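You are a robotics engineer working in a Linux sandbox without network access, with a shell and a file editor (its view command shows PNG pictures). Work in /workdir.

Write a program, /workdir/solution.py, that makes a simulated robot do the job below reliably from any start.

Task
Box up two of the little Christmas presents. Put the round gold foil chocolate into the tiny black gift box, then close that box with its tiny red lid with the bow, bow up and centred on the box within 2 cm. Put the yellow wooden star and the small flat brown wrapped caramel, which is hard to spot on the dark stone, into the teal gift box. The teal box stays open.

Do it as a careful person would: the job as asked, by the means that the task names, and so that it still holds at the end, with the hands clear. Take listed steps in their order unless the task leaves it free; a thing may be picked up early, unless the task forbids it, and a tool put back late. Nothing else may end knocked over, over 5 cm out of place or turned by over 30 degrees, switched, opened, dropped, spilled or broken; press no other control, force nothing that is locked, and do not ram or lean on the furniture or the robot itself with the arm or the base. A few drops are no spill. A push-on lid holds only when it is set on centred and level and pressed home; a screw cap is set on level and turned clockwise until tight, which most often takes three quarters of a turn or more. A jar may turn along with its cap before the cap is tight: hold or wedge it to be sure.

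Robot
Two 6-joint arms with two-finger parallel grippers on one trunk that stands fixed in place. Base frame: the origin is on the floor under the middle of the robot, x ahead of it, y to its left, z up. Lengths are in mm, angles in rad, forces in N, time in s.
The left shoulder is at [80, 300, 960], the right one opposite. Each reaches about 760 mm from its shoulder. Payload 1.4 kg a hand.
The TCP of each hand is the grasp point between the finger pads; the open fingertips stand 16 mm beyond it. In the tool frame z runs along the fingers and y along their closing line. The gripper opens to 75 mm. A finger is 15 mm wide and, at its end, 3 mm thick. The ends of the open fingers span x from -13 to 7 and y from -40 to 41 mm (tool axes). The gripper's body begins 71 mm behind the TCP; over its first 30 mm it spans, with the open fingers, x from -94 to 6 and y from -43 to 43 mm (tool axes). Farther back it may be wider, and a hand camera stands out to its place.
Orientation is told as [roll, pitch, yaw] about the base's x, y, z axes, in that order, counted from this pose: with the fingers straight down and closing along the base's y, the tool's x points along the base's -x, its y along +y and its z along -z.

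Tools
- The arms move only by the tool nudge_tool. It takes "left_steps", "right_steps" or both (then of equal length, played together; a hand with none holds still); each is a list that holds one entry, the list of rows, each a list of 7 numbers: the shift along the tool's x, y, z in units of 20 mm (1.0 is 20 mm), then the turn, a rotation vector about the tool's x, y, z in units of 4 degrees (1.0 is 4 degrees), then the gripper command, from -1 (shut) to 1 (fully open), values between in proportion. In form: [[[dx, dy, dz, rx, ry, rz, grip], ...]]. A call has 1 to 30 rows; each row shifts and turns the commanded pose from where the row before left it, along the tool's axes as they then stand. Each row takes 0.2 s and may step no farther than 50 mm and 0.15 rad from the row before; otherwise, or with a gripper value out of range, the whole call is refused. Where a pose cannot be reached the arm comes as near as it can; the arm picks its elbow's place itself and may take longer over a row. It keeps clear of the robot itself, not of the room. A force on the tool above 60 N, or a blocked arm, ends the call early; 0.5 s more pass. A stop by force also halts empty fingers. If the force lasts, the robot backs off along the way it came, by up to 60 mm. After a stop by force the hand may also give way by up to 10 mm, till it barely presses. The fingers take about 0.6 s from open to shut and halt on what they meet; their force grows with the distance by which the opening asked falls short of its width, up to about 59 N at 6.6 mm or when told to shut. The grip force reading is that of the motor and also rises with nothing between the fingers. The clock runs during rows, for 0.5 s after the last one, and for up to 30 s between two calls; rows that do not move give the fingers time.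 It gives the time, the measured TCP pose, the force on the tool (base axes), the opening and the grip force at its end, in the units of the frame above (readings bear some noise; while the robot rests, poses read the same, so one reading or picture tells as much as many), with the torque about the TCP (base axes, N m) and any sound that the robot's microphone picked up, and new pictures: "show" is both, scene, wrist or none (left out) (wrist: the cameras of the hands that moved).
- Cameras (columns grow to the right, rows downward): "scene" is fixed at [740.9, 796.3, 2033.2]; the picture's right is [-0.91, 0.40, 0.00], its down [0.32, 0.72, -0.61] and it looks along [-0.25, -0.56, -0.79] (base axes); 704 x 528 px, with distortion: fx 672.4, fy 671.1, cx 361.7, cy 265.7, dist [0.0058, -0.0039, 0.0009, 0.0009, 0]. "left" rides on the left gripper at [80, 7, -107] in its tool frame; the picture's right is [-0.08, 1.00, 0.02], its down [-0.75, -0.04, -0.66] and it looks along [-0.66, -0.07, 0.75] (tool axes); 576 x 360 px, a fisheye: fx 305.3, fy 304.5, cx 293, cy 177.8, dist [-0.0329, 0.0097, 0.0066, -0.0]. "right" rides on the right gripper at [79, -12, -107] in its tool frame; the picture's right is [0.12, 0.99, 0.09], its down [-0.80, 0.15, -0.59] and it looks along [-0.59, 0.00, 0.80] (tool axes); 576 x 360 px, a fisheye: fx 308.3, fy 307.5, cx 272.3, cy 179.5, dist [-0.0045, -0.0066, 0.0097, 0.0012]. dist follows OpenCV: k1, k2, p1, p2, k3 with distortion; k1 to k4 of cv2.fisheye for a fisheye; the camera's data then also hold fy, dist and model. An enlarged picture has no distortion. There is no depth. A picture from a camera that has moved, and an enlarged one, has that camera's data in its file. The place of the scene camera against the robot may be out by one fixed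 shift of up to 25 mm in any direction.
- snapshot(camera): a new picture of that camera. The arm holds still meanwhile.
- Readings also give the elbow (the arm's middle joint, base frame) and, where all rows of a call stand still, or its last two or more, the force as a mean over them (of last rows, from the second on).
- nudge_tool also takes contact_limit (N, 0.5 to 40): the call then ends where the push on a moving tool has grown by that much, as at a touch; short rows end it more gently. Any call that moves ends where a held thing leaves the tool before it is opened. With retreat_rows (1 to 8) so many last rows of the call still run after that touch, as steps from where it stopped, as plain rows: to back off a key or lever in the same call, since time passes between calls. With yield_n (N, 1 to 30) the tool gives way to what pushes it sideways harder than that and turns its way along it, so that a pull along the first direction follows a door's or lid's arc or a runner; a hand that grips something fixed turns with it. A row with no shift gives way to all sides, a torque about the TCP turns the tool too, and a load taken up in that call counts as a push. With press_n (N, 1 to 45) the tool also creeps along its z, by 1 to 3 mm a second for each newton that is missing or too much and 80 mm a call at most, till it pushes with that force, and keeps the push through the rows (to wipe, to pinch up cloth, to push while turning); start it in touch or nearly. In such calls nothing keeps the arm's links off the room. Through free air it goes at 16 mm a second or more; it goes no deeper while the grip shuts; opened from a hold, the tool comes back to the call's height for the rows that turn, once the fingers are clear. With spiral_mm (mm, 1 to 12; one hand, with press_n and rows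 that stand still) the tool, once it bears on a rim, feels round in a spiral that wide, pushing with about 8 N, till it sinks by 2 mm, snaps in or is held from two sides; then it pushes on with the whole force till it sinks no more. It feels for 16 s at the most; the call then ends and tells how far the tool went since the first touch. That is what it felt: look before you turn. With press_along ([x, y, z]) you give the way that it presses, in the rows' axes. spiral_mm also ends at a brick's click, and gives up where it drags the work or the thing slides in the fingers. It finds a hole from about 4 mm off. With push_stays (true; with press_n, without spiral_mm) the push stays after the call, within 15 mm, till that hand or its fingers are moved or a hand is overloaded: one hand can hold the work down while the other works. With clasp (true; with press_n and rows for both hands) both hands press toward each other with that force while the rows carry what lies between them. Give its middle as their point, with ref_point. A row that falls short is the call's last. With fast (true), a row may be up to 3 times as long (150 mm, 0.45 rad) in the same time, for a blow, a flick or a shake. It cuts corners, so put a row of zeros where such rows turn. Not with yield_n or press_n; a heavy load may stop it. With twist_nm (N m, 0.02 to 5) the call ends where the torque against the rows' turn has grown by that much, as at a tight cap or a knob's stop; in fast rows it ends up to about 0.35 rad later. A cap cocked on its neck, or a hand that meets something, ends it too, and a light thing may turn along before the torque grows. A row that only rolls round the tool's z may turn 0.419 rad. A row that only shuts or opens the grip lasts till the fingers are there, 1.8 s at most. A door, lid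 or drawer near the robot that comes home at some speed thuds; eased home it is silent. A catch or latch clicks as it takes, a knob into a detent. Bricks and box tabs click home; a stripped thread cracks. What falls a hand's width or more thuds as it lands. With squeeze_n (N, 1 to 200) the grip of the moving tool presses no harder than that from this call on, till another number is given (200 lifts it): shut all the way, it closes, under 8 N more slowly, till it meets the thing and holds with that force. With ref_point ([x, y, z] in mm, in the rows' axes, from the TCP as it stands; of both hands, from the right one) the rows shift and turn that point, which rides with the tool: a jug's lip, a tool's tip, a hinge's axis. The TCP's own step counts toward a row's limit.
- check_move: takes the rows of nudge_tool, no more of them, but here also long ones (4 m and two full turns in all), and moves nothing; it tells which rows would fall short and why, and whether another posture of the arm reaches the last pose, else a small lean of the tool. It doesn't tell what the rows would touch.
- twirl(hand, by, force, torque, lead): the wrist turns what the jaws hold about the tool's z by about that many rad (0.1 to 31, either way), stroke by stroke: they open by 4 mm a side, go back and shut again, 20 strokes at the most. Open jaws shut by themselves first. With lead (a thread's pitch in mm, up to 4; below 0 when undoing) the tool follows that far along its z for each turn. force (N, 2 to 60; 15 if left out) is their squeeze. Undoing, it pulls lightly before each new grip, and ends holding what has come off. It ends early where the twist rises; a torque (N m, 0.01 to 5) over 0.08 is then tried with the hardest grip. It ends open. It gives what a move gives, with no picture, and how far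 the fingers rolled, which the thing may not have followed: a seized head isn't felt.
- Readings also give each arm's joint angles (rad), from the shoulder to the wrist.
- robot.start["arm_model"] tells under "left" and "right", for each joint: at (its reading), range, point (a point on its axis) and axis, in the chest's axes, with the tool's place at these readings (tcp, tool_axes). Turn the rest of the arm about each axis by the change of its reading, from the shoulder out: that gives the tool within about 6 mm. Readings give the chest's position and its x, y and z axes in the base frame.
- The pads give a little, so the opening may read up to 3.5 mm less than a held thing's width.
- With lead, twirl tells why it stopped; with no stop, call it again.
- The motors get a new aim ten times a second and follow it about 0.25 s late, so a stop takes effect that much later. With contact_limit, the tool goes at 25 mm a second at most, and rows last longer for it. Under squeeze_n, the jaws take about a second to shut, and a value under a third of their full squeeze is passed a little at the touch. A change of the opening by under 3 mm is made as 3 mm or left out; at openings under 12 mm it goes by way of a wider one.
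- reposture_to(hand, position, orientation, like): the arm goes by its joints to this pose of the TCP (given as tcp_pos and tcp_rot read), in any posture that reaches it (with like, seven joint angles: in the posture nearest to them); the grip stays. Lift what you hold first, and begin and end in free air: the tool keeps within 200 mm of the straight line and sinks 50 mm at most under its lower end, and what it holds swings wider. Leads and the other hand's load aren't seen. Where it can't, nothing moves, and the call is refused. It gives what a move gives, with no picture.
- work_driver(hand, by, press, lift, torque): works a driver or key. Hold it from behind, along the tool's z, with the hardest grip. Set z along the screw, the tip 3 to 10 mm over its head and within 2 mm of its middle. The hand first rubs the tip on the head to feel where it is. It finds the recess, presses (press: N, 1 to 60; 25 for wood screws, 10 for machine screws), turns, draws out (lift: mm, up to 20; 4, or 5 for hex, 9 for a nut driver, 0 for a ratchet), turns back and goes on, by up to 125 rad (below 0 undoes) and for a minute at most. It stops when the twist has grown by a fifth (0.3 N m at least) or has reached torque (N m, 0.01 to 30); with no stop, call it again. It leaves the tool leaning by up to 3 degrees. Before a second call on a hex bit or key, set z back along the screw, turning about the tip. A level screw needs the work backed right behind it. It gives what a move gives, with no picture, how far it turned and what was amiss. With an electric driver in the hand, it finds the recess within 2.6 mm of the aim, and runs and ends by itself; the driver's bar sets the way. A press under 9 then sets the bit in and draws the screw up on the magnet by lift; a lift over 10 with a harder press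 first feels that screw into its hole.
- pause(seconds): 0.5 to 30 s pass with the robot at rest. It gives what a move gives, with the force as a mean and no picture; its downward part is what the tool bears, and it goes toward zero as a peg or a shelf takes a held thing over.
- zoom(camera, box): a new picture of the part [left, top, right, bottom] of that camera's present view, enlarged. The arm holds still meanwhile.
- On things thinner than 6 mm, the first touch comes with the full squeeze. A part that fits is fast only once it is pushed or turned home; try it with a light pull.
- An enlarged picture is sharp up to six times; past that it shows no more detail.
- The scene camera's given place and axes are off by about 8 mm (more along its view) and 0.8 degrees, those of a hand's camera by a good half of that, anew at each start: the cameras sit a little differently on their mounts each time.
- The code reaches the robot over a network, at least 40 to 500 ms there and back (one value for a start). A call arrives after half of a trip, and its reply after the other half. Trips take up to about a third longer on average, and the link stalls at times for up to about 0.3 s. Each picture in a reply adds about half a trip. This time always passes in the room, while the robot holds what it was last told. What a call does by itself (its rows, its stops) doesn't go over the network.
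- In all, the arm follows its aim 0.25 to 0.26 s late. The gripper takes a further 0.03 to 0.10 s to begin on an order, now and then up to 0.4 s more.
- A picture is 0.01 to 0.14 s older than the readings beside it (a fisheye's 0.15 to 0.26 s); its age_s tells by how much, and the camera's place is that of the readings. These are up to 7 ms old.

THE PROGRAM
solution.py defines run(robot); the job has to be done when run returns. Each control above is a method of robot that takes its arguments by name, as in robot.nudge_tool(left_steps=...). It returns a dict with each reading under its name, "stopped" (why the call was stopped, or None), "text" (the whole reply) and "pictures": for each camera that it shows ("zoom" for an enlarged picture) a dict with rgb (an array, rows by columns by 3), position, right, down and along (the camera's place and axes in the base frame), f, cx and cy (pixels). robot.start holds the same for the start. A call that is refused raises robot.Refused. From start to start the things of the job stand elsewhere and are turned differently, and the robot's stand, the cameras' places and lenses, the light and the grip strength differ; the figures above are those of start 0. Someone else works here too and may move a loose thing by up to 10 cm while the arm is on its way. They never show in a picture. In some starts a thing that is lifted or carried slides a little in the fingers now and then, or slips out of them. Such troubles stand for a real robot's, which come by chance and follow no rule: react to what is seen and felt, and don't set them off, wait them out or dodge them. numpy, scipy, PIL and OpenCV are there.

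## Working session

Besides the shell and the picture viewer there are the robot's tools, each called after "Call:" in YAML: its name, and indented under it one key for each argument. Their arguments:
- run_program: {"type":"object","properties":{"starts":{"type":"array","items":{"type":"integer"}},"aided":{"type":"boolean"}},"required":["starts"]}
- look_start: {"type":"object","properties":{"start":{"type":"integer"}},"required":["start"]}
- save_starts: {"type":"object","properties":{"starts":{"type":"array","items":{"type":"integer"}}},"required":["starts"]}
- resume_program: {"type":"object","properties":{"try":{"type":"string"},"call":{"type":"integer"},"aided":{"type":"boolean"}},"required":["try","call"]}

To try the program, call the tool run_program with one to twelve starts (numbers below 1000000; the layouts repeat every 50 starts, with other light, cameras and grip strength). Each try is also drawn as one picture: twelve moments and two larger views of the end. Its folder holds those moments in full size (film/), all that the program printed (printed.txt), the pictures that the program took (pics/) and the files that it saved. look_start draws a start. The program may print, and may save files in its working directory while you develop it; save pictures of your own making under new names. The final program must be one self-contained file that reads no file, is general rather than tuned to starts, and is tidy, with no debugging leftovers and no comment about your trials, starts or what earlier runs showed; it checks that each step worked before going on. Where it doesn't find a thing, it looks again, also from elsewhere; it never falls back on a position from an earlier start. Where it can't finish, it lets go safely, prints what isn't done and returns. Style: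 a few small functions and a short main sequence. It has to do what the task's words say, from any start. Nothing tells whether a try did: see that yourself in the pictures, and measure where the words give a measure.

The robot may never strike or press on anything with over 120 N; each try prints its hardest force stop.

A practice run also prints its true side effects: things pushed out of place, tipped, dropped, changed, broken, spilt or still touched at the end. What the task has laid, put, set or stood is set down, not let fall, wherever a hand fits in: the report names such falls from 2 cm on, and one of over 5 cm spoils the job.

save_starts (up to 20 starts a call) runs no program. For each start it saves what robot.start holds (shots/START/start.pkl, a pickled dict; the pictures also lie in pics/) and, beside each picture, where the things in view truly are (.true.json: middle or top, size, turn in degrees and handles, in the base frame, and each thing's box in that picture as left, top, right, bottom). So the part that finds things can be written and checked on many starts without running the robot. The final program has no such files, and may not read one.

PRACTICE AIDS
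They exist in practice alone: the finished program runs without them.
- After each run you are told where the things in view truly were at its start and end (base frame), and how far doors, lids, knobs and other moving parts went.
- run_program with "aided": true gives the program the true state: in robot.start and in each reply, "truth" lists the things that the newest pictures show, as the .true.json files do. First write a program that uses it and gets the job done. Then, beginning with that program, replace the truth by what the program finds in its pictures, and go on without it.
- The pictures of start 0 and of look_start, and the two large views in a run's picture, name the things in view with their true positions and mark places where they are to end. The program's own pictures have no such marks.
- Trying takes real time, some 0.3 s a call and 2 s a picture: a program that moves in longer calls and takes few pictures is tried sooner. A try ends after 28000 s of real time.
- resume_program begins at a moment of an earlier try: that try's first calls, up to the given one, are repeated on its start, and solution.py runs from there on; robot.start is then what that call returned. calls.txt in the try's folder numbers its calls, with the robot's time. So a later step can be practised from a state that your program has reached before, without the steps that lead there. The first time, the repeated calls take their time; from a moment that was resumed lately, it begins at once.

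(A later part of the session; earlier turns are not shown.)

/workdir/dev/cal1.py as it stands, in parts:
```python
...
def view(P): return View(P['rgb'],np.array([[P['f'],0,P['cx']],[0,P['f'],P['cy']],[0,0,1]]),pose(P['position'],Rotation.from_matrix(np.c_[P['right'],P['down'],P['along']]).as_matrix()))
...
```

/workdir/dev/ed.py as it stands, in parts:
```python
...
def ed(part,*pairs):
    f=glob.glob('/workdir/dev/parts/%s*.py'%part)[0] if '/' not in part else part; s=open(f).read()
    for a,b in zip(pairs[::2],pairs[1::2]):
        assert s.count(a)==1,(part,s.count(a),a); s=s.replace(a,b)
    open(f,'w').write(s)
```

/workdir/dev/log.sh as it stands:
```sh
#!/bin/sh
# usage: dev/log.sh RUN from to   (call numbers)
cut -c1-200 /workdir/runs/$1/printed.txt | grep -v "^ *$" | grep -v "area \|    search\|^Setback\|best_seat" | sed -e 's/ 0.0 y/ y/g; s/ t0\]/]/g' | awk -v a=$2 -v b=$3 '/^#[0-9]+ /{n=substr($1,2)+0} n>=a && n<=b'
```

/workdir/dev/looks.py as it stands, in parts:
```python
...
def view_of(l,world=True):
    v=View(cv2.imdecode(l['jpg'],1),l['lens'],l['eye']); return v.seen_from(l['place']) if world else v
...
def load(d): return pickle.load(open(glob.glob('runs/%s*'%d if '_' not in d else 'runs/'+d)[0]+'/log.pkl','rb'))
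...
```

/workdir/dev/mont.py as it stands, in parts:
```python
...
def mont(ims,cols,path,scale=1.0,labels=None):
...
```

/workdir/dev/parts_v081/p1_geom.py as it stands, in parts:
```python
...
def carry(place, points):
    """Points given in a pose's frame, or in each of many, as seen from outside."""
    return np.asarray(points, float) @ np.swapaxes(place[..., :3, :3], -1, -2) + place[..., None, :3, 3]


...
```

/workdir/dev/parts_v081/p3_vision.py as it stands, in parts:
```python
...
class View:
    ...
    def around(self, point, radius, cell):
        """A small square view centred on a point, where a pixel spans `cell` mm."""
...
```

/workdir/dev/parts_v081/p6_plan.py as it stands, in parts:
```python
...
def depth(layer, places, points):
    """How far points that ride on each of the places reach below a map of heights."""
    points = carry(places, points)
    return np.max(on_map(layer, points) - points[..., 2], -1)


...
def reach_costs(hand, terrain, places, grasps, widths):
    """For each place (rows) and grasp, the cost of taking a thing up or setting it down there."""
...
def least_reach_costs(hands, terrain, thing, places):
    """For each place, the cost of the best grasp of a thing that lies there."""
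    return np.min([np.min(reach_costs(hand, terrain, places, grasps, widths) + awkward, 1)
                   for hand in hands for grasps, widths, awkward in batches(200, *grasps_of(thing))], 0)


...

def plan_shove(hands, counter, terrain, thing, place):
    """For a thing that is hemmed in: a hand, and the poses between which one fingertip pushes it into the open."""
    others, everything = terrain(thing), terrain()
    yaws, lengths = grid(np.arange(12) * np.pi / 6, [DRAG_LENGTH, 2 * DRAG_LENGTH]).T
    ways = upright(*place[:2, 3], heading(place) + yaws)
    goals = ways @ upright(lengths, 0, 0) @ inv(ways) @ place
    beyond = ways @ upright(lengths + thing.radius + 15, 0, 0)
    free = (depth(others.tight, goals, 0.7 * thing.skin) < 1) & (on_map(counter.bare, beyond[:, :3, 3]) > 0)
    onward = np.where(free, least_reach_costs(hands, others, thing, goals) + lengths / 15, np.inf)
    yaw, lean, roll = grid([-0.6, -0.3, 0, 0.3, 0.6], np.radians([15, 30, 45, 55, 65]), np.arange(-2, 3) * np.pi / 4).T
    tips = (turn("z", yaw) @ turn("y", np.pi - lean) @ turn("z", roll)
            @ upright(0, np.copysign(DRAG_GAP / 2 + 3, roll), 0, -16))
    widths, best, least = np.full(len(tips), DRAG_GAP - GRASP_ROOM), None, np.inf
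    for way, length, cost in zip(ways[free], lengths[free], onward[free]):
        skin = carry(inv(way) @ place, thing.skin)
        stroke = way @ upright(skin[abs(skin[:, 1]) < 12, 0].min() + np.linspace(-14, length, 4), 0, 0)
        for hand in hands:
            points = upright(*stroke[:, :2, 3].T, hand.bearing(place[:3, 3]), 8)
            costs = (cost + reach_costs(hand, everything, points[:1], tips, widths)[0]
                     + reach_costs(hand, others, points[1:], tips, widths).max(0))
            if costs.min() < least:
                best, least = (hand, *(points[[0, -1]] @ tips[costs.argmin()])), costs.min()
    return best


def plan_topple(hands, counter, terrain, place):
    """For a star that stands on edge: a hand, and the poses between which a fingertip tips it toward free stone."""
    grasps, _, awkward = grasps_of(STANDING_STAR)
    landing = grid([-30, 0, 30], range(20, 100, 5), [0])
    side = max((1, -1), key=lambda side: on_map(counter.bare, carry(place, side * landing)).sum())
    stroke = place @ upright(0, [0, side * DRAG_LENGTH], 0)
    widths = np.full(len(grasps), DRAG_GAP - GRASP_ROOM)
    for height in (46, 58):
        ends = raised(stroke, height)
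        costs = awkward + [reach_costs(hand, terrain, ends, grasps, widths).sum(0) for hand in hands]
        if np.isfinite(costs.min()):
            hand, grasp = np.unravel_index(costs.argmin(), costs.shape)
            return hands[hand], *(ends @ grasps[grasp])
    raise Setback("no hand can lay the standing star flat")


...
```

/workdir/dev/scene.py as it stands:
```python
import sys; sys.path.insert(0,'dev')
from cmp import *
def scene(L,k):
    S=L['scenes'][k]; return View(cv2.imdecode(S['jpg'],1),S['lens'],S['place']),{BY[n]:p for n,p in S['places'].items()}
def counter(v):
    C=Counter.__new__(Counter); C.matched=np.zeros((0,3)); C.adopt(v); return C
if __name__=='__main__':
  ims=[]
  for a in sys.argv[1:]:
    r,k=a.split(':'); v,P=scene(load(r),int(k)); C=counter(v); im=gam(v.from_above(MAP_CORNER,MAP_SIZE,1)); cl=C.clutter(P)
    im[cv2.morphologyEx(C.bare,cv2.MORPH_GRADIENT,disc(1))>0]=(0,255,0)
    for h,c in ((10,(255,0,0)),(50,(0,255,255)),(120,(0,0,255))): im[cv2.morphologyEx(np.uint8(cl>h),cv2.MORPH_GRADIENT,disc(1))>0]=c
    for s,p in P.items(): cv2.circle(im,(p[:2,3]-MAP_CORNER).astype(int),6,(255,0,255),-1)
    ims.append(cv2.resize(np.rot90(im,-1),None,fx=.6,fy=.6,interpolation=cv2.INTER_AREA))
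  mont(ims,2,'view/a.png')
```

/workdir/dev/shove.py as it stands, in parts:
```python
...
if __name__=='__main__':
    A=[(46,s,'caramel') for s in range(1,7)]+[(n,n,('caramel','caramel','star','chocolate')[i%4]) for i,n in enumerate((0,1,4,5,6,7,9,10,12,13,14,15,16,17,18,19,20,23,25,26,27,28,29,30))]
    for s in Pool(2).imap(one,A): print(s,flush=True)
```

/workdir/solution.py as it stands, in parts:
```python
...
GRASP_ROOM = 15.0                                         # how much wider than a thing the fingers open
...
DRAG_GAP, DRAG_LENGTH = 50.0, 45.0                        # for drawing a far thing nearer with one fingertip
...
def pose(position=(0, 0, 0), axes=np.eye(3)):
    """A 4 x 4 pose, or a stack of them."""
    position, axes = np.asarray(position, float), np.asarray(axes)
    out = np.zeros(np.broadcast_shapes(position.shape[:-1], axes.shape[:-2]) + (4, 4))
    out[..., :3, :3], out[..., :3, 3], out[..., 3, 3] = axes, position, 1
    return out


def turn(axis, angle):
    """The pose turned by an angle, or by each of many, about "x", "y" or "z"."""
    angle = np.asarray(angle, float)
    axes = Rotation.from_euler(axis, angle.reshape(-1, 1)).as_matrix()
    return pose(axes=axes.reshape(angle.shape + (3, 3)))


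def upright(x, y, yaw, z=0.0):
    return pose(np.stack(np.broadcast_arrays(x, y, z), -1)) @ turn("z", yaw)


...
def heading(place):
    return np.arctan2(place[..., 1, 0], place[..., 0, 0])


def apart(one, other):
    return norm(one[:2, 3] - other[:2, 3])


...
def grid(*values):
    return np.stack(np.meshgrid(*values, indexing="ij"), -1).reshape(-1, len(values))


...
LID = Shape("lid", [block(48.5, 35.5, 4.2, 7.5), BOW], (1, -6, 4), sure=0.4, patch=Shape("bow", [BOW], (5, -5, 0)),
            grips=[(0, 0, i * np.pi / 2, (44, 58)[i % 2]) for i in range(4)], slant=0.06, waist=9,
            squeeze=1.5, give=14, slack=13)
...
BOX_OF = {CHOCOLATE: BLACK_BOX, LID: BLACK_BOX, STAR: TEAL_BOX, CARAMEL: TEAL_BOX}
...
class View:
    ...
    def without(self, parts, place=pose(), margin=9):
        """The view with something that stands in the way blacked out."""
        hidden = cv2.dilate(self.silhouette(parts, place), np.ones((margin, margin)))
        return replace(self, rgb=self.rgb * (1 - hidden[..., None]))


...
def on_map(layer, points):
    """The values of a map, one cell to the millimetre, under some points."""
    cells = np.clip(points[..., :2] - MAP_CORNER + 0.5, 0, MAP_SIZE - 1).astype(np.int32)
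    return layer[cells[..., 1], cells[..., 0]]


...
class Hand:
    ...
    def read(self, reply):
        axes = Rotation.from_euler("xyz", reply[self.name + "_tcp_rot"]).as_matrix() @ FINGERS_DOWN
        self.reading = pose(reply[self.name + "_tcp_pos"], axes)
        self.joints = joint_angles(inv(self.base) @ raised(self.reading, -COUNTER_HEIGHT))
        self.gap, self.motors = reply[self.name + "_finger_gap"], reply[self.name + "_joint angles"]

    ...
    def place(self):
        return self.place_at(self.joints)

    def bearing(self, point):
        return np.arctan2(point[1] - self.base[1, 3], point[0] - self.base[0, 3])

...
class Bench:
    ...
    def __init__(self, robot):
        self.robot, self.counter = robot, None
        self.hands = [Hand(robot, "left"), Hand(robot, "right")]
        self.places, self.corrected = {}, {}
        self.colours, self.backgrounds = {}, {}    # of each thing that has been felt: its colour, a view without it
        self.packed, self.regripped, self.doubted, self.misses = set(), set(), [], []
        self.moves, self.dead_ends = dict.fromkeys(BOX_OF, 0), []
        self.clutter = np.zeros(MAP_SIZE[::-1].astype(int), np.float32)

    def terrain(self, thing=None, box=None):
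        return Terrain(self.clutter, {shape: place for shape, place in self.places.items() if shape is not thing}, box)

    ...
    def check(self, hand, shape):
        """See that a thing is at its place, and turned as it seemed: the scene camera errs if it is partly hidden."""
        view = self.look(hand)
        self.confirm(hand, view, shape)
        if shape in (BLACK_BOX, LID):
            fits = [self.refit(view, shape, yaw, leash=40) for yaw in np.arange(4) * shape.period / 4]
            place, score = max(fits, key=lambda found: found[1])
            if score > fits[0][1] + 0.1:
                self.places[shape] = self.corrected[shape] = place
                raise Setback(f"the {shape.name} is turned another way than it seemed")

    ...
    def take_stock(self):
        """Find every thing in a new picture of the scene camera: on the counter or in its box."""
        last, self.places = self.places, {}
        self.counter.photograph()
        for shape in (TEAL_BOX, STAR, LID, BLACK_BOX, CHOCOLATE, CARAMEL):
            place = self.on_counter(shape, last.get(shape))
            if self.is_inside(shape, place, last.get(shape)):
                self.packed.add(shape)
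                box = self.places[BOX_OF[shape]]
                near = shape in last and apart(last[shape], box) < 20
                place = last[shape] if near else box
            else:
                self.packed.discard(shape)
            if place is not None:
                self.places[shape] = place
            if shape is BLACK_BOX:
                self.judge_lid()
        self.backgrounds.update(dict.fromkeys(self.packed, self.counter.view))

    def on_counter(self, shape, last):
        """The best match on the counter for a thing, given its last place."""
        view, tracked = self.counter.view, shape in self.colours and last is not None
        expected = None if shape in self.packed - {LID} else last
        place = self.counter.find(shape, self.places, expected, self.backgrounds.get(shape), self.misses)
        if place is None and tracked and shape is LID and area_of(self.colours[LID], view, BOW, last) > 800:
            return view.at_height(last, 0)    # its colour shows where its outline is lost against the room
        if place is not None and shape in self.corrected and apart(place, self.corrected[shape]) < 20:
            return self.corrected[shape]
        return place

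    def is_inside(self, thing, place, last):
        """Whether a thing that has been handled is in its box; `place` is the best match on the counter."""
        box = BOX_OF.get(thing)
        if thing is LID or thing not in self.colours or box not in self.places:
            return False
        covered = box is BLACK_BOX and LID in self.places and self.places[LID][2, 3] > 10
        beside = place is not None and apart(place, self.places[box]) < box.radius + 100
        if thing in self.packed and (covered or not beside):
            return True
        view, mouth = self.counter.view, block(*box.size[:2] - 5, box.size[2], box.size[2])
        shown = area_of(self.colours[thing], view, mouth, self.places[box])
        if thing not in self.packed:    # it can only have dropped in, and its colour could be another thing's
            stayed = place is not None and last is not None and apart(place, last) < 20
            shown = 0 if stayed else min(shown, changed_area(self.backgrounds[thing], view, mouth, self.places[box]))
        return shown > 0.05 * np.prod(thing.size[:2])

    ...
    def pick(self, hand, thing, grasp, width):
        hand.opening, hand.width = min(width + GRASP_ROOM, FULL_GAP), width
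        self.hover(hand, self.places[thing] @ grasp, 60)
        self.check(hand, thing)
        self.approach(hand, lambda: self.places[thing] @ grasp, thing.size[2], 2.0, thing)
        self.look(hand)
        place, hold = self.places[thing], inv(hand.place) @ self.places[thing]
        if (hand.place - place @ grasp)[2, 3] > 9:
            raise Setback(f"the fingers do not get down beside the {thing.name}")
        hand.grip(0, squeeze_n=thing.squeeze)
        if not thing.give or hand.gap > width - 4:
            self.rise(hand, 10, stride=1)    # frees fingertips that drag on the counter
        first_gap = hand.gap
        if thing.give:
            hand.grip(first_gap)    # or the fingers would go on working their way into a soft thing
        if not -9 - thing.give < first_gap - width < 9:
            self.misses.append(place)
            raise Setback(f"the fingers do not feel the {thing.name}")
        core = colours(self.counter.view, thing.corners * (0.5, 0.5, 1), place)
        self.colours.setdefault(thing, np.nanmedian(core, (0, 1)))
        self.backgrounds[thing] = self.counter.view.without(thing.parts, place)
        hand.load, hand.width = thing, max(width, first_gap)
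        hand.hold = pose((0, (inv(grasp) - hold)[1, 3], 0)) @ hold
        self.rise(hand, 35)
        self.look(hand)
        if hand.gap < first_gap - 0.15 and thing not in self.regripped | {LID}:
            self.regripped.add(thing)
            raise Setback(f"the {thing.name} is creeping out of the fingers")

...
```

Call:
run_program:
  starts: [45,95,145,195,140,143,146,196]

```text
start 45: the program ran to its end; ended at 524 s after 287 calls; force stops 0; side effects: none; picture: runs/083_start45/film.png
truly, at the start (base frame, mm): foil chocolate middle [543.0, -170.0, 914.0], turned -172.0 degrees; small gift box middle [661.0, -415.0, 919.0], turned 1.0 degrees; lid with a bow middle [613.0, -151.0, 915.0], turned 163.0 degrees; wooden star middle [519.0, 382.0, 913.0], turned -173.0 degrees; gift box middle [733.0, 114.0, 936.0], turned 145.0 degrees; wrapped caramel middle [522.0, 230.0, 915.0], turned 35.0 degrees; mug middle [721.0, 344.0, 954.0], turned -64.0 degrees; front packing tape middle [751.0, -310.0, 990.0], turned -88.0 degrees; marker pen middle [803.0, -111.0, 914.0], turned -98.0 degrees
truly, at the end (base frame, mm): foil chocolate middle [665.0, -412.0, 918.0], turned 170.0 degrees; small gift box middle [659.0, -413.0, 919.0], turned 0.0 degrees; lid with a bow middle [660.0, -413.0, 940.0], turned -180.0 degrees; wooden star middle [732.0, 111.0, 917.0], turned 152.0 degrees; gift box middle [733.0, 114.0, 936.0], turned 145.0 degrees; wrapped caramel middle [736.0, 117.0, 935.0], turned 90.0 degrees
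truly, parts that move: top kitchen chest drawer slides from 0 (shut) to 585 (open) mm: 0 at the start, 0 to 0 on the way, 0 at the end; second kitchen chest drawer slides from 0 (shut) to 585 (open) mm: 0 at the start, 0 to 0 on the way, 0 at the end; glass cupboard light button slides from 0 (shut) to 2 (open) mm: -0 at the start, -0 to -0 on the way, -0 at the end
                                                                                                                                                                                                                                                                                                                                                                                                                                                                                                                                                                                                                                                                                                                                                                                                                                                                                                                                                                                                                                                                                                                                                                                                                                                                                                                                                                                                                                                                                                                                                                                                                                                                                                                                                                                                                                                                                                                                                                                                                                                                                                              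                                                                                                                                                                                                                                                                                                                                                                                                    #75 the black box is turned another way than it seemed;  real 665 s cpu 86 mb 319

start 95: the program ran to its end; ended at 560 s after 425 calls; force stops 0; side effects: none; picture: runs/083_start95/film.png
truly, at the start (base frame, mm): foil chocolate middle [543.0, -170.0, 914.0], turned -172.0 degrees; small gift box middle [661.0, -415.0, 919.0], turned 1.0 degrees; lid with a bow middle [613.0, -151.0, 915.0], turned 163.0 degrees; wooden star middle [519.0, 382.0, 913.0], turned -173.0 degrees; gift box middle [733.0, 114.0, 936.0], turned 145.0 degrees; wrapped caramel middle [522.0, 230.0, 915.0], turned 35.0 degrees; mug middle [721.0, 344.0, 954.0], turned -64.0 degrees; front packing tape middle [751.0, -310.0, 990.0], turned -88.0 degrees; marker pen middle [803.0, -111.0, 914.0], turned -98.0 degrees
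truly, at the end (base frame, mm): small gift box middle [662.0, -418.0, 919.0], turned 5.0 degrees; lid with a bow middle [662.0, -415.0, 942.0], turned -174.0 degrees; wooden star middle [735.0, 109.0, 917.0], turned 149.0 degrees; gift box middle [733.0, 114.0, 936.0], turned 145.0 degrees; wrapped caramel middle [737.0, 121.0, 932.0], turned 35.0 degrees
truly, parts that move: top kitchen chest drawer slides from 0 (shut) to 585 (open) mm: 0 at the start, 0 to 0 on the way, 0 at the end; second kitchen chest drawer slides from 0 (shut) to 585 (open) mm: 0 at the start, 0 to 0 on the way, 0 at the end
                                                                                                                                                                                                                                                                                                                                                                                                                                                                                                                                                                                                                                                                                                                                                                                                                                                                                                                                                                                                                                                                                                                                                                                                                                                                                                                                                                                                                                                                                                                                                                                                                                                                                                                                                                                                                                                          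                                                                                                                                                                                                                                                                                                                                                                                                                                                                                                                                                                                                                #75 the black box is turned another way than it seemed; #273 the caramel has left the fingers;  real 775 s cpu 124 mb 347

start 145: the program ran to its end; ended at 650 s after 338 calls; force stops 0; side effects: none; picture: runs/083_start145/film.png
truly, at the start (base frame, mm): foil chocolate middle [543.0, -170.0, 914.0], turned -172.0 degrees; small gift box middle [661.0, -415.0, 919.0], turned 1.0 degrees; lid with a bow middle [613.0, -151.0, 915.0], turned 163.0 degrees; wooden star middle [519.0, 382.0, 913.0], turned -173.0 degrees; gift box middle [733.0, 114.0, 936.0], turned 145.0 degrees; wrapped caramel middle [522.0, 230.0, 915.0], turned 35.0 degrees; mug middle [721.0, 344.0, 954.0], turned -64.0 degrees; front packing tape middle [751.0, -310.0, 990.0], turned -88.0 degrees; marker pen middle [803.0, -111.0, 914.0], turned -98.0 degrees
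truly, at the end (base frame, mm): foil chocolate middle [664.0, -410.0, 918.0], turned -134.0 degrees; small gift box middle [661.0, -412.0, 919.0], turned -6.0 degrees; lid with a bow middle [662.0, -412.0, 940.0], turned 174.0 degrees; wooden star middle [731.0, 109.0, 917.0], turned 150.0 degrees; gift box middle [733.0, 114.0, 936.0], turned 145.0 degrees; wrapped caramel middle [743.0, 126.0, 935.0], turned 87.0 degrees
truly, parts that move: top kitchen chest drawer slides from 0 (shut) to 585 (open) mm: 0 at the start, 0 to 0 on the way, 0 at the end; second kitchen chest drawer slides from 0 (shut) to 585 (open) mm: 0 at the start, 0 to 0 on the way, 0 at the end
                                                                                                                                                                                                                                                                                                                                                                                                                                                                                                                                                                                                                                                                                                                                                                                                                                                                                                                                                                                                                                                                                                                                                                                                                                                                                                                                                                                                                                                                                                                                                                                                                                                                                                                                                                                     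                                                                                                                                                                                                                                                                                                                                                                                                                                                                                                                                                                                                                                                                  #68 the fingers do not feel the chocolate; #181 the star has left the fingers; #202 the star is not where it was;  real 868 s cpu 179 mb 340

start 195: the program ran to its end; ended at 385 s after 252 calls; force stops 0; side effects: wooden star was let fall 3 cm into its place; picture: runs/083_start195/film.png
truly, at the start (base frame, mm): foil chocolate middle [543.0, -170.0, 914.0], turned -172.0 degrees; small gift box middle [661.0, -415.0, 919.0], turned 1.0 degrees; lid with a bow middle [613.0, -151.0, 915.0], turned 163.0 degrees; wooden star middle [519.0, 382.0, 913.0], turned -173.0 degrees; gift box middle [733.0, 114.0, 936.0], turned 145.0 degrees; wrapped caramel middle [522.0, 230.0, 915.0], turned 35.0 degrees; mug middle [721.0, 344.0, 954.0], turned -64.0 degrees; front packing tape middle [751.0, -310.0, 990.0], turned -88.0 degrees; marker pen middle [803.0, -111.0, 914.0], turned -98.0 degrees
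truly, at the end (base frame, mm): foil chocolate middle [664.0, -414.0, 918.0], turned 168.0 degrees; small gift box middle [661.0, -416.0, 919.0], turned 1.0 degrees; lid with a bow middle [661.0, -416.0, 940.0], turned -179.0 degrees; wooden star middle [737.0, 110.0, 917.0], turned -137.0 degrees; gift box middle [733.0, 114.0, 936.0], turned 145.0 degrees; wrapped caramel middle [744.0, 124.0, 937.0], turned -136.0 degrees
truly, parts that move: top kitchen chest drawer slides from 0 (shut) to 585 (open) mm: 0 at the start, 0 to 0 on the way, 0 at the end; second kitchen chest drawer slides from 0 (shut) to 585 (open) mm: 0 at the start, 0 to 0 on the way, 0 at the end
                                                                                                                                                                                                                                                                                                                                                                                                                                                                                                                                                                                                                                                                                                                                                                                                                                                                                                                                                                                                                                                                                                                                                                                                                                                                                                                                                                                                                                                                                                                                                                                                                                                                                                                                                                                   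                                                                                                                                                                                                                                                                                                                                                                                                                                                                                                                                                                                                                                                                                                                                               #199 the caramel has left the fingers;  real 595 s cpu 112 mb 323

start 140: the program ran to its end; ended at 747 s after 419 calls; force stops 0; side effects: none; picture: runs/083_start140/film.png
truly, at the start (base frame, mm): foil chocolate middle [534.0, -227.0, 920.0], turned 39.0 degrees; small gift box middle [524.0, 259.0, 924.0], turned 147.0 degrees; lid with a bow middle [711.0, -235.0, 921.0], turned -9.0 degrees; wooden star middle [720.0, -397.0, 919.0], turned -35.0 degrees; gift box middle [569.0, 145.0, 942.0], turned 167.0 degrees; wrapped caramel middle [527.0, -39.0, 920.0], turned 8.0 degrees; front packing tape middle [786.0, -358.0, 996.0], turned -84.0 degrees; mug middle [729.0, 275.0, 960.0], turned -132.0 degrees; marker pen middle [823.0, -155.0, 920.0], turned -94.0 degrees
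truly, at the end (base frame, mm): foil chocolate middle [522.0, 260.0, 924.0], turned 105.0 degrees; small gift box middle [523.0, 259.0, 924.0], turned 147.0 degrees; lid with a bow middle [524.0, 259.0, 945.0], turned -33.0 degrees; wooden star middle [574.0, 146.0, 923.0], turned -86.0 degrees; gift box middle [568.0, 146.0, 942.0], turned 167.0 degrees; wrapped caramel middle [567.0, 143.0, 940.0], turned -118.0 degrees
truly, parts that move: top kitchen chest drawer slides from 0 (shut) to 585 (open) mm: 0 at the start, 0 to 0 on the way, 0 at the end; second kitchen chest drawer slides from 0 (shut) to 585 (open) mm: 0 at the start, 0 to 0 on the way, 0 at the end
                                                                                                                                                                                                                                                                                                                                                                                                                                                                                                                                                                                                                                                                                                                                                                                                                                                                                                                                                                                                                                                                                                                                                                                                                                                                                                                                                                                                                                                                                                                                                                                                                                                                                                                                                                                      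                                                                                                                                                                                                                                                                                                                                                                                                                                                                                                                                                                                                                                                                                                                                             #320 the caramel is not where it was;  real 991 s cpu 187 mb 352

start 143: the program ran to its end; ended at 324 s after 230 calls; force stops 0; side effects: none; picture: runs/083_start143/film.png
truly, at the start (base frame, mm): foil chocolate middle [559.0, -90.0, 917.0], turned 128.0 degrees; small gift box middle [692.0, -118.0, 922.0], turned 63.0 degrees; lid with a bow middle [526.0, -292.0, 918.0], turned 134.0 degrees; wooden star middle [477.0, 392.0, 916.0], turned 79.0 degrees; gift box middle [525.0, 237.0, 939.0], turned 108.0 degrees; wrapped caramel middle [588.0, -32.0, 918.0], turned -122.0 degrees; front packing tape middle [759.0, -301.0, 993.0], turned -86.0 degrees; mug middle [711.0, 308.0, 957.0], turned -86.0 degrees; marker pen middle [803.0, -99.0, 917.0], turned -96.0 degrees
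truly, at the end (base frame, mm): foil chocolate middle [695.0, -113.0, 921.0], turned 111.0 degrees; small gift box middle [692.0, -119.0, 922.0], turned 63.0 degrees; lid with a bow middle [692.0, -120.0, 945.0], turned 66.0 degrees; wooden star middle [526.0, 241.0, 920.0], turned 147.0 degrees; gift box middle [525.0, 237.0, 939.0], turned 108.0 degrees; wrapped caramel middle [521.0, 238.0, 938.0], turned -92.0 degrees
truly, parts that move: top kitchen chest drawer slides from 0 (shut) to 585 (open) mm: 0 at the start, 0 to 0 on the way, 0 at the end; second kitchen chest drawer slides from 0 (shut) to 585 (open) mm: 0 at the start, 0 to 0 on the way, 0 at the end
                                                                                                                                                                                                                                                                                                                                                                                                                                                                                                                                                                                                                                                                                                                                                                                                                                                                                                                                                                                                                                                                                                                                                                                                                                                                                                                                                                                                                                                                                                                                                                                                                                                                                                                                                                                      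                                                                                                                                                                                                                                                                                                                                                                                                                                                                                                                                                                                                                                                                                                                                                                                     real 448 s cpu 78 mb 322

start 146: the program ran to its end; ended at 331 s after 206 calls; force stops 0; side effects: none; picture: runs/083_start146/film.png
truly, at the start (base frame, mm): foil chocolate middle [622.0, -39.0, 915.0], turned 137.0 degrees; small gift box middle [618.0, -317.0, 920.0], turned 124.0 degrees; lid with a bow middle [551.0, -26.0, 916.0], turned -91.0 degrees; wooden star middle [502.0, 422.0, 915.0], turned 157.0 degrees; gift box middle [577.0, 315.0, 938.0], turned -98.0 degrees; wrapped caramel middle [675.0, 166.0, 916.0], turned 97.0 degrees; box lid middle [632.0, -518.0, 928.0], turned -49.0 degrees; front packing tape middle [748.0, -208.0, 992.0], turned -87.0 degrees; mug middle [728.0, 378.0, 956.0], turned -153.0 degrees
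truly, at the end (base frame, mm): foil chocolate middle [620.0, -316.0, 919.0], turned 155.0 degrees; small gift box middle [618.0, -317.0, 920.0], turned 124.0 degrees; lid with a bow middle [618.0, -317.0, 941.0], turned -56.0 degrees; wooden star middle [570.0, 316.0, 919.0], turned 103.0 degrees; gift box middle [577.0, 315.0, 938.0], turned -98.0 degrees; wrapped caramel middle [576.0, 315.0, 936.0], turned 54.0 degrees
truly, parts that move: top kitchen chest drawer slides from 0 (shut) to 585 (open) mm: 0 at the start, 0 to 0 on the way, 0 at the end; second kitchen chest drawer slides from 0 (shut) to 585 (open) mm: 0 at the start, 0 to 0 on the way, 0 at the end
                                                                                                                                                                                                                                                                                                                                                                                                                                                                                                                                                                                                                                                                                                                                                                                                                                                                                                                                                                                                                                                                                                                                                                                                                                                                                                                                                                                                                                                                                                                                                                                                                                                                                                                                                                                     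                                                                                                                                                                                                                                                                                                                                                                                                                                                                                                                                                                                                                                                                                                                                                                                     real 552 s cpu 111 mb 308

start 196: the program ran to its end; ended at 382 s after 243 calls; force stops 0; side effects: none; picture: runs/083_start196/film.png
truly, at the start (base frame, mm): foil chocolate middle [622.0, -39.0, 915.0], turned 137.0 degrees; small gift box middle [618.0, -317.0, 920.0], turned 124.0 degrees; lid with a bow middle [551.0, -26.0, 916.0], turned -91.0 degrees; wooden star middle [502.0, 422.0, 915.0], turned 157.0 degrees; gift box middle [577.0, 315.0, 938.0], turned -98.0 degrees; wrapped caramel middle [675.0, 166.0, 916.0], turned 97.0 degrees; box lid middle [632.0, -518.0, 928.0], turned -49.0 degrees; mug middle [728.0, 378.0, 956.0], turned -153.0 degrees; front packing tape middle [748.0, -208.0, 992.0], turned -87.0 degrees; teaspoon middle [810.0, 262.0, 912.0], turned -154.0 degrees; top kitchen chest drawer middle [742.0, 90.0, 775.0], slid to 0.0 (shut 0.0, open 585.0)
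truly, at the end (base frame, mm): foil chocolate middle [618.0, -316.0, 919.0], turned 156.0 degrees; small gift box middle [618.0, -317.0, 920.0], turned 124.0 degrees; lid with a bow middle [617.0, -317.0, 941.0], turned -56.0 degrees; wooden star middle [623.0, 285.0, 919.0], turned 162.0 degrees; gift box middle [624.0, 288.0, 938.0], turned -98.0 degrees; wrapped caramel middle [625.0, 288.0, 936.0], turned 146.0 degrees
truly, parts that move: top kitchen chest drawer slides from 0 (shut) to 585 (open) mm: 0 at the start, 0 to 0 on the way, 0 at the end; second kitchen chest drawer slides from 0 (shut) to 585 (open) mm: 0 at the start, 0 to 0 on the way, 0 at the end
                                                                                                                                                                                                                                                                                                                                                                                                                                                                                                                                                                                                                                                                                                                                                                                                                                                                                                                                                                                                                                                                                                                                                                                                                                                                                                                                                                                                                                                                                                                                                                                                                                                                                                                                                                                    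                                                                                                                                                                                                                                                                                                                                                                                                                                                                                                                                                                                                                                                                                                                                                   #106 the lid has left the fingers;  real 556 s cpu 82 mb 319
```

```bash
cd /workdir; F='s/teal box\[[^]]*\] star\*\?\[[^]]*\] lid.*chocolate\*\[[^]]*\]//'; dev/log.sh 083_start95 250 420 | sed "$F" | grep -v "confirm\|^      look\|touch_down\|take_stock\|plan_move" | cut -c1-130; echo; dev/log.sh 083_start195 175 252 | sed "$F" | grep -v "confirm\|touch_down\|take_stock\|plan_move" | cut -c1-130; echo; dev/log.sh 083_start145 56 72 | cut -c1-130 | grep -v stock
```

```text
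#253 pick . left caramel [6.0 -0.0 19.8 y-0 t35] 26
    grip 0.0 -> gap 26.9 force 12.0 [510.2 227.8 18.6 y105 t36]
#270 seat . left teal box
SETBACK #273 the caramel has left the fingers
#273 recover .
  stock  caramel[649.8 218.8 y
#286 drag . caramel left [668.6 216.3 39.7 y82 t55] [624.0 222.4 39.7 y82 t55]
  stock  caramel[618.6 232.4 y
#313 drag . caramel left [637.4 230.1 39.7 y83 t55] [592.7 235.5 39.7 y83 t55]
  stock  caramel[577.9 241.1 y
#342 pick . left caramel [-4.0 2.4 21.5 y-174 t26] 26
    grip 0.0 -> gap 20.7 force 12.8 [575.8 236.6 22.9 y-89 t27]
#361 stage . left [510.0 300.0 y1]
#370 release . left 15 45
    grip 41.0 -> gap 40.5 force 0.0 [505.5 300.1 25.6 y-172 t28]
  stock  caramel[511.8 301.4 y
#384 pick . left caramel [-6.0 0.0 19.8 y180 t35] 26
    grip 0.0 -> gap 22.4 force 14.0 [507.1 300.5 21.1 y-176 t35]
#400 seat . left teal box
#410 release . left 5 83.1
    grip 31.0 -> gap 31.3 force 0.1 [721.9 113.1 52.0 y158 t64]
  stock  caramel*[735.3 108.8 0.0 

#178 pick . left caramel [6.0 -0.0 19.8 y-0 t35] 26
      look46 [509.1 236.2 80.0 y100 t37] reg 67 [1.  0.2 1.7]
      look47 [513.1 232.4 59.3 y102 t36] reg 64 [ 0.3 -0.2  0.1]
      look48 [512.9 232.0 50.4 y102 t36] reg 51 [ 0.6 -0.6  0. ]
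      look49 [510.4 232.3 43.0 y103 t36] reg 48 [-0.5  0.6  0.5]
      look50 [509.7 232.4 19.0 y105 t34] reg 23 [ 0.1 -0.9 -0.5]
    grip 0.0 -> gap 26.9 force 13.2 [511.2 232.2 19.5 y105 t34]
      look51 [513.2 232.3 52.2 y102 t36] reg 54 [ 0.6  0.5 -1.3]
#196 seat . left teal box
SETBACK #199 the caramel has left the fingers
#199 recover .
  stock  caramel[572.7 198.2 y1
#211 pick . left caramel [6.0 -0.0 19.8 y-0 t35] 26
      look53 [568.1 206.1 84.3 y122 t40] reg 73 [-0.8  0.1  1.1]
      look54 [572.2 203.6 59.6 y124 t38] reg 65 [0.2 0.4 0.1]
      look55 [570.7 202.3 48.4 y124 t37] reg 60 [0.4 0.1 0. ]
      look56 [569.7 202.1 19.9 y126 t35] reg 47 [ 0.  -0.3  0.1]
    grip 0.0 -> gap 27.1 force 13.0 [570.1 201.7 19.6 y126 t35]
      look57 [570.7 201.9 44.4 y125 t37] reg 65 [-0.3 -0.2 -1. ]
#228 seat . left teal box
      look58 [709.3 118.7 137.6 y154 t70] reg NONE
      look59 [715.1 113.3 118.5 y155 t69] reg NONE
      look60 [715.6 112.9 110.8 y155 t68] reg NONE
#238 release . left 5 83
    grip 31.9 -> gap 31.9 force 0.0 [717.4 113.5 53.0 y157 t63]
  stock  caramel*[730.3 108.8 y

#62 touch_down . right [546.6 -174.5 21.5 y-175 t55]
      look20 [547.5 -174.9 22.8 y-175 t55] reg 31 [-0.1 -0.6  0.6]
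    grip 0.0 -> gap 0.0 force 10.8 [550.0 -174.1 26.1 y-175 t56]
SETBACK #68 the fingers do not feel the chocolate
#68 recover .
    grip 38.0 -> gap 38.0 force 0.1 [548.7 -175.3 24.8 y-175 t55]
```

```bash
cd /workdir && python3 - <<'E'
import sys; sys.path.insert(0,'dev')
from scene import *
ims=[]
for r in ('083_start95','083_start195','083_start45'):
    L=load(r); I=[i for i,l in enumerate(L['looks']) if l['load']=='caramel'][0]
    for i in (I-1,I,I+1):
        l=L['looks'][i]; v=view_of(l).around(carry(l['place'],[[0,0,14]])[0],50,100/260); im=gam(v.rgb)[::-1,::-1].copy(); cv2.putText(im,'%s %d gap %.1f'%(r[9:],i,l['gap']),(2,14),0,.5,(255,255,255)); ims.append(im)
mont(ims,3,'view/a.png')
E
sed -n '/^19[6-9] /p' runs/083_start195/calls.txt; sed -n '/^27[0-3] /p' runs/083_start95/calls.txt
```

```text
196 305.9 s zoom
197 309.7 s nudge_tool
198 312.7 s nudge_tool
199 312.8 s zoom
270 355.0 s zoom
271 360.1 s nudge_tool
272 362.3 s nudge_tool
273 362.3 s zoom
```

View /workdir/view/a.png

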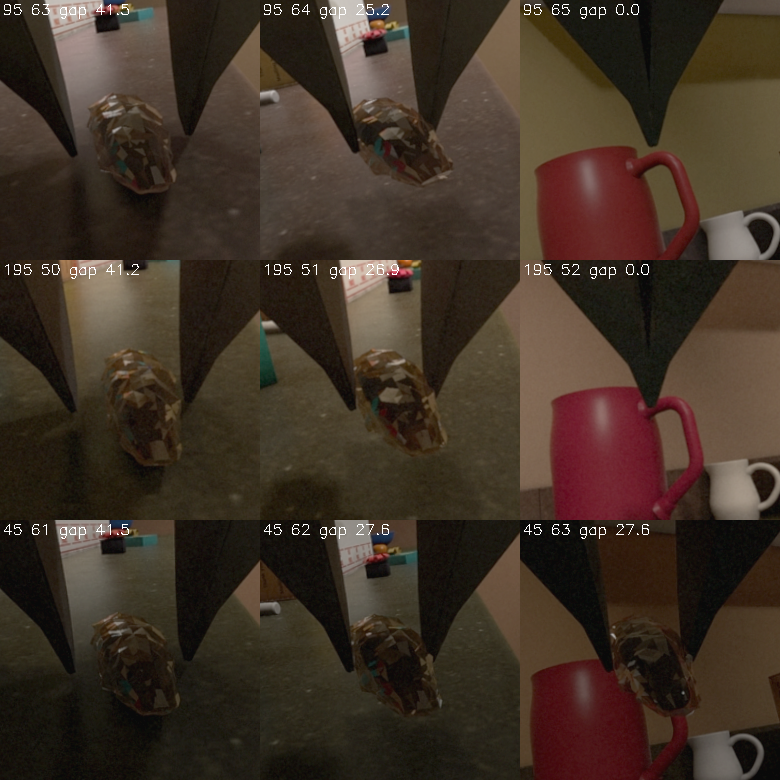

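```bash
cd /workdir && rm -rf dev/parts_v083; cp -r dev/parts dev/parts_v083; python3 - <<'E'
import sys,re; sys.path.insert(0,'dev')
from ed import ed
s=open('dev/parts/p6_plan.py').read()
old=s[s.index('def plan_shove'):s.index('def plan_topple')]
ed('p6',old,'''def fingertip_stroke(hand, others, everything, points):
    """The cost of the best way to run a fingertip along points, with the hand and its first and last pose."""
    yaw, lean, roll = grid([-0.6, -0.3, 0, 0.3, 0.6], np.radians([15, 30, 45, 55, 65]), np.arange(-2, 3) * np.pi / 4).T
    tips = (turn("z", hand.bearing(points[0]) + yaw) @ turn("y", np.pi - lean) @ turn("z", roll)
            @ upright(0, np.copysign(DRAG_GAP / 2 + 3, roll), 0, -16))
    widths = np.full(len(tips), DRAG_GAP - GRASP_ROOM)
    costs = (reach_costs(hand, everything, pose(points[:1]), tips, widths)[0]
             + reach_costs(hand, others, pose(points[1:]), tips, widths).max(0))
    return costs.min(), (hand, *(pose(points[[0, -1]]) @ tips[costs.argmin()]))


def plan_shove(hands, counter, terrain, thing, place):
    """For a thing that is hemmed in: a hand, and the poses between which one fingertip pushes it into the open."""
    others, everything = terrain(thing), terrain()
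    yaws, lengths = grid(np.arange(12) * np.pi / 6, [DRAG_LENGTH, 2 * DRAG_LENGTH]).T
    ways = upright(*place[:2, 3], heading(place) + yaws)
    goals = ways @ upright(lengths, 0, -yaws)
    beyond = ways @ upright(lengths + thing.radius + 15, 0, 0)
    free = (depth(others.tight, goals, 0.7 * thing.skin) < 1) & (on_map(counter.bare, beyond[:, :3, 3]) > 0)
    onward = least_reach_costs(hands, others, thing, goals) + lengths / 15
    best, least = None, np.inf
    for i in np.flatnonzero(free & np.isfinite(onward)):
        skin = carry(inv(ways[i]) @ place, thing.skin)
        along = skin[abs(skin[:, 1]) < 12, 0].min() + np.linspace(-14, lengths[i], 12)
        for hand in hands:
            cost, stroke = fingertip_stroke(hand, others, everything, carry(ways[i], grid(along, [0], [8])))
            if cost + onward[i] < least:
                best, least = stroke, cost + onward[i]
    return best


''')
ed('p7','''        self.places, self.corrected = {}, {}
''','''        self.places, self.half_hidden = {}, set()
''','''                self.places[shape] = self.corrected[shape] = place
''','''                self.places[shape] = place
                self.half_hidden.add(shape)
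''','''        if place is not None and shape in self.corrected and apart(place, self.corrected[shape]) < 20:
            return self.corrected[shape]
''','''        if shape in self.half_hidden and place is not None and last is not None and apart(place, last) < 20:
            return last    # as a hand's camera has shown it
''','''        self.backgrounds[thing] = self.counter.view.without(thing.parts, place)
''','''        self.backgrounds[thing] = self.counter.view.without(thing.parts, place)
        self.half_hidden.discard(thing)
''','''        if thing is LID or thing not in self.colours or box not in self.places:
            return False
''','''        if thing is LID or thing not in self.colours:
            return False
        if box not in self.places:
            return thing in self.packed
''','''                box = self.places[BOX_OF[shape]]
                near = shape in last and apart''','''                box = self.places.get(BOX_OF[shape])
                near = box is not None and shape in last and apart''')
ed('dev/shove.py',"for s in range(1,7)]+[","for s in range(2,6)]+[(1,1,'caramel'),(27,27,'caramel')] or [")
E
OMP_NUM_THREADS=1 OPENBLAS_NUM_THREADS=1 timeout 570 python3 dev/shove.py; dev/build.sh; awk 'length>120' solution.py; python3 dev/hres.py 077_start46 3 CHOCOLATE,LID,STAR
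```

```text
46.2 caramel: side -14 SHOVE l46 l20  9s
46.3 caramel: side -9 NONE(take inf free 0 seat 0 r 624 box r 504)  6s
46.4 caramel: side -14 SHOVE l46 l20  10s
46.5 caramel: side -9 SHOVE l41  6s
1.1 caramel: side 113 SHOVE l52  4s
27.27 caramel: side 117 NONE(take inf free 0 seat 10 r 585 box r 618)  5s
```

Call:
resume_program:
  try: "076_start46"
  call: 163

```text
start 46: the program ran to its end; ended at 376 s after 120 calls; force stops 0; side effects: none; picture: runs/084_start46/film.png
truly, at the start (base frame, mm): foil chocolate middle [622.0, -39.0, 915.0], turned 137.0 degrees; small gift box middle [618.0, -317.0, 920.0], turned 124.0 degrees; lid with a bow middle [551.0, -26.0, 916.0], turned -91.0 degrees; wooden star middle [502.0, 422.0, 915.0], turned 157.0 degrees; gift box middle [577.0, 315.0, 938.0], turned -98.0 degrees; wrapped caramel middle [675.0, 166.0, 916.0], turned 97.0 degrees; box lid middle [632.0, -518.0, 928.0], turned -49.0 degrees; front packing tape middle [748.0, -208.0, 992.0], turned -87.0 degrees; mug middle [728.0, 378.0, 956.0], turned -153.0 degrees
truly, at the end (base frame, mm): small gift box middle [618.0, -317.0, 920.0], turned 125.0 degrees; lid with a bow middle [618.0, -317.0, 941.0], turned -55.0 degrees; wooden star middle [538.0, 234.0, 919.0], turned 75.0 degrees; gift box middle [543.0, 234.0, 938.0], turned -96.0 degrees; wrapped caramel middle [535.0, 241.0, 936.0], turned 52.0 degrees
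truly, parts that move: top kitchen chest drawer slides from 0 (shut) to 585 (open) mm: 0 at the start, 0 to 0 on the way, 0 at the end; second kitchen chest drawer slides from 0 (shut) to 585 (open) mm: 0 at the start, 0 to 0 on the way, 0 at the end
                                                                                                                                                                                                                                                                                                                                                                                                                                                                                                                                                                                                                                                                                                                                                                                                                                                                                                                                                                                                                                                                                                                                                                                                                                                                                                                                                                                                                                                                                                                                                                                                                                                                                                                                                                                                                                                                                                                                                                                                                                                                                                                                                                                                                                    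                                                                                                                                                                                                                                                                                                                                       real 184 s cpu 32 mb 275
```

```bash
cd /workdir && dev/build.sh && wc -l solution.py && cat dev/build.sh
```

```text
1498 solution.py
#!/bin/sh
# usage: dev/build.sh [trace]
cd /workdir; cat dev/parts/p*.py > solution.py; [ -n "$1" ] && cat dev/trace.py >> solution.py; python3 -m py_compile solution.py; rm -rf __pycache__
```

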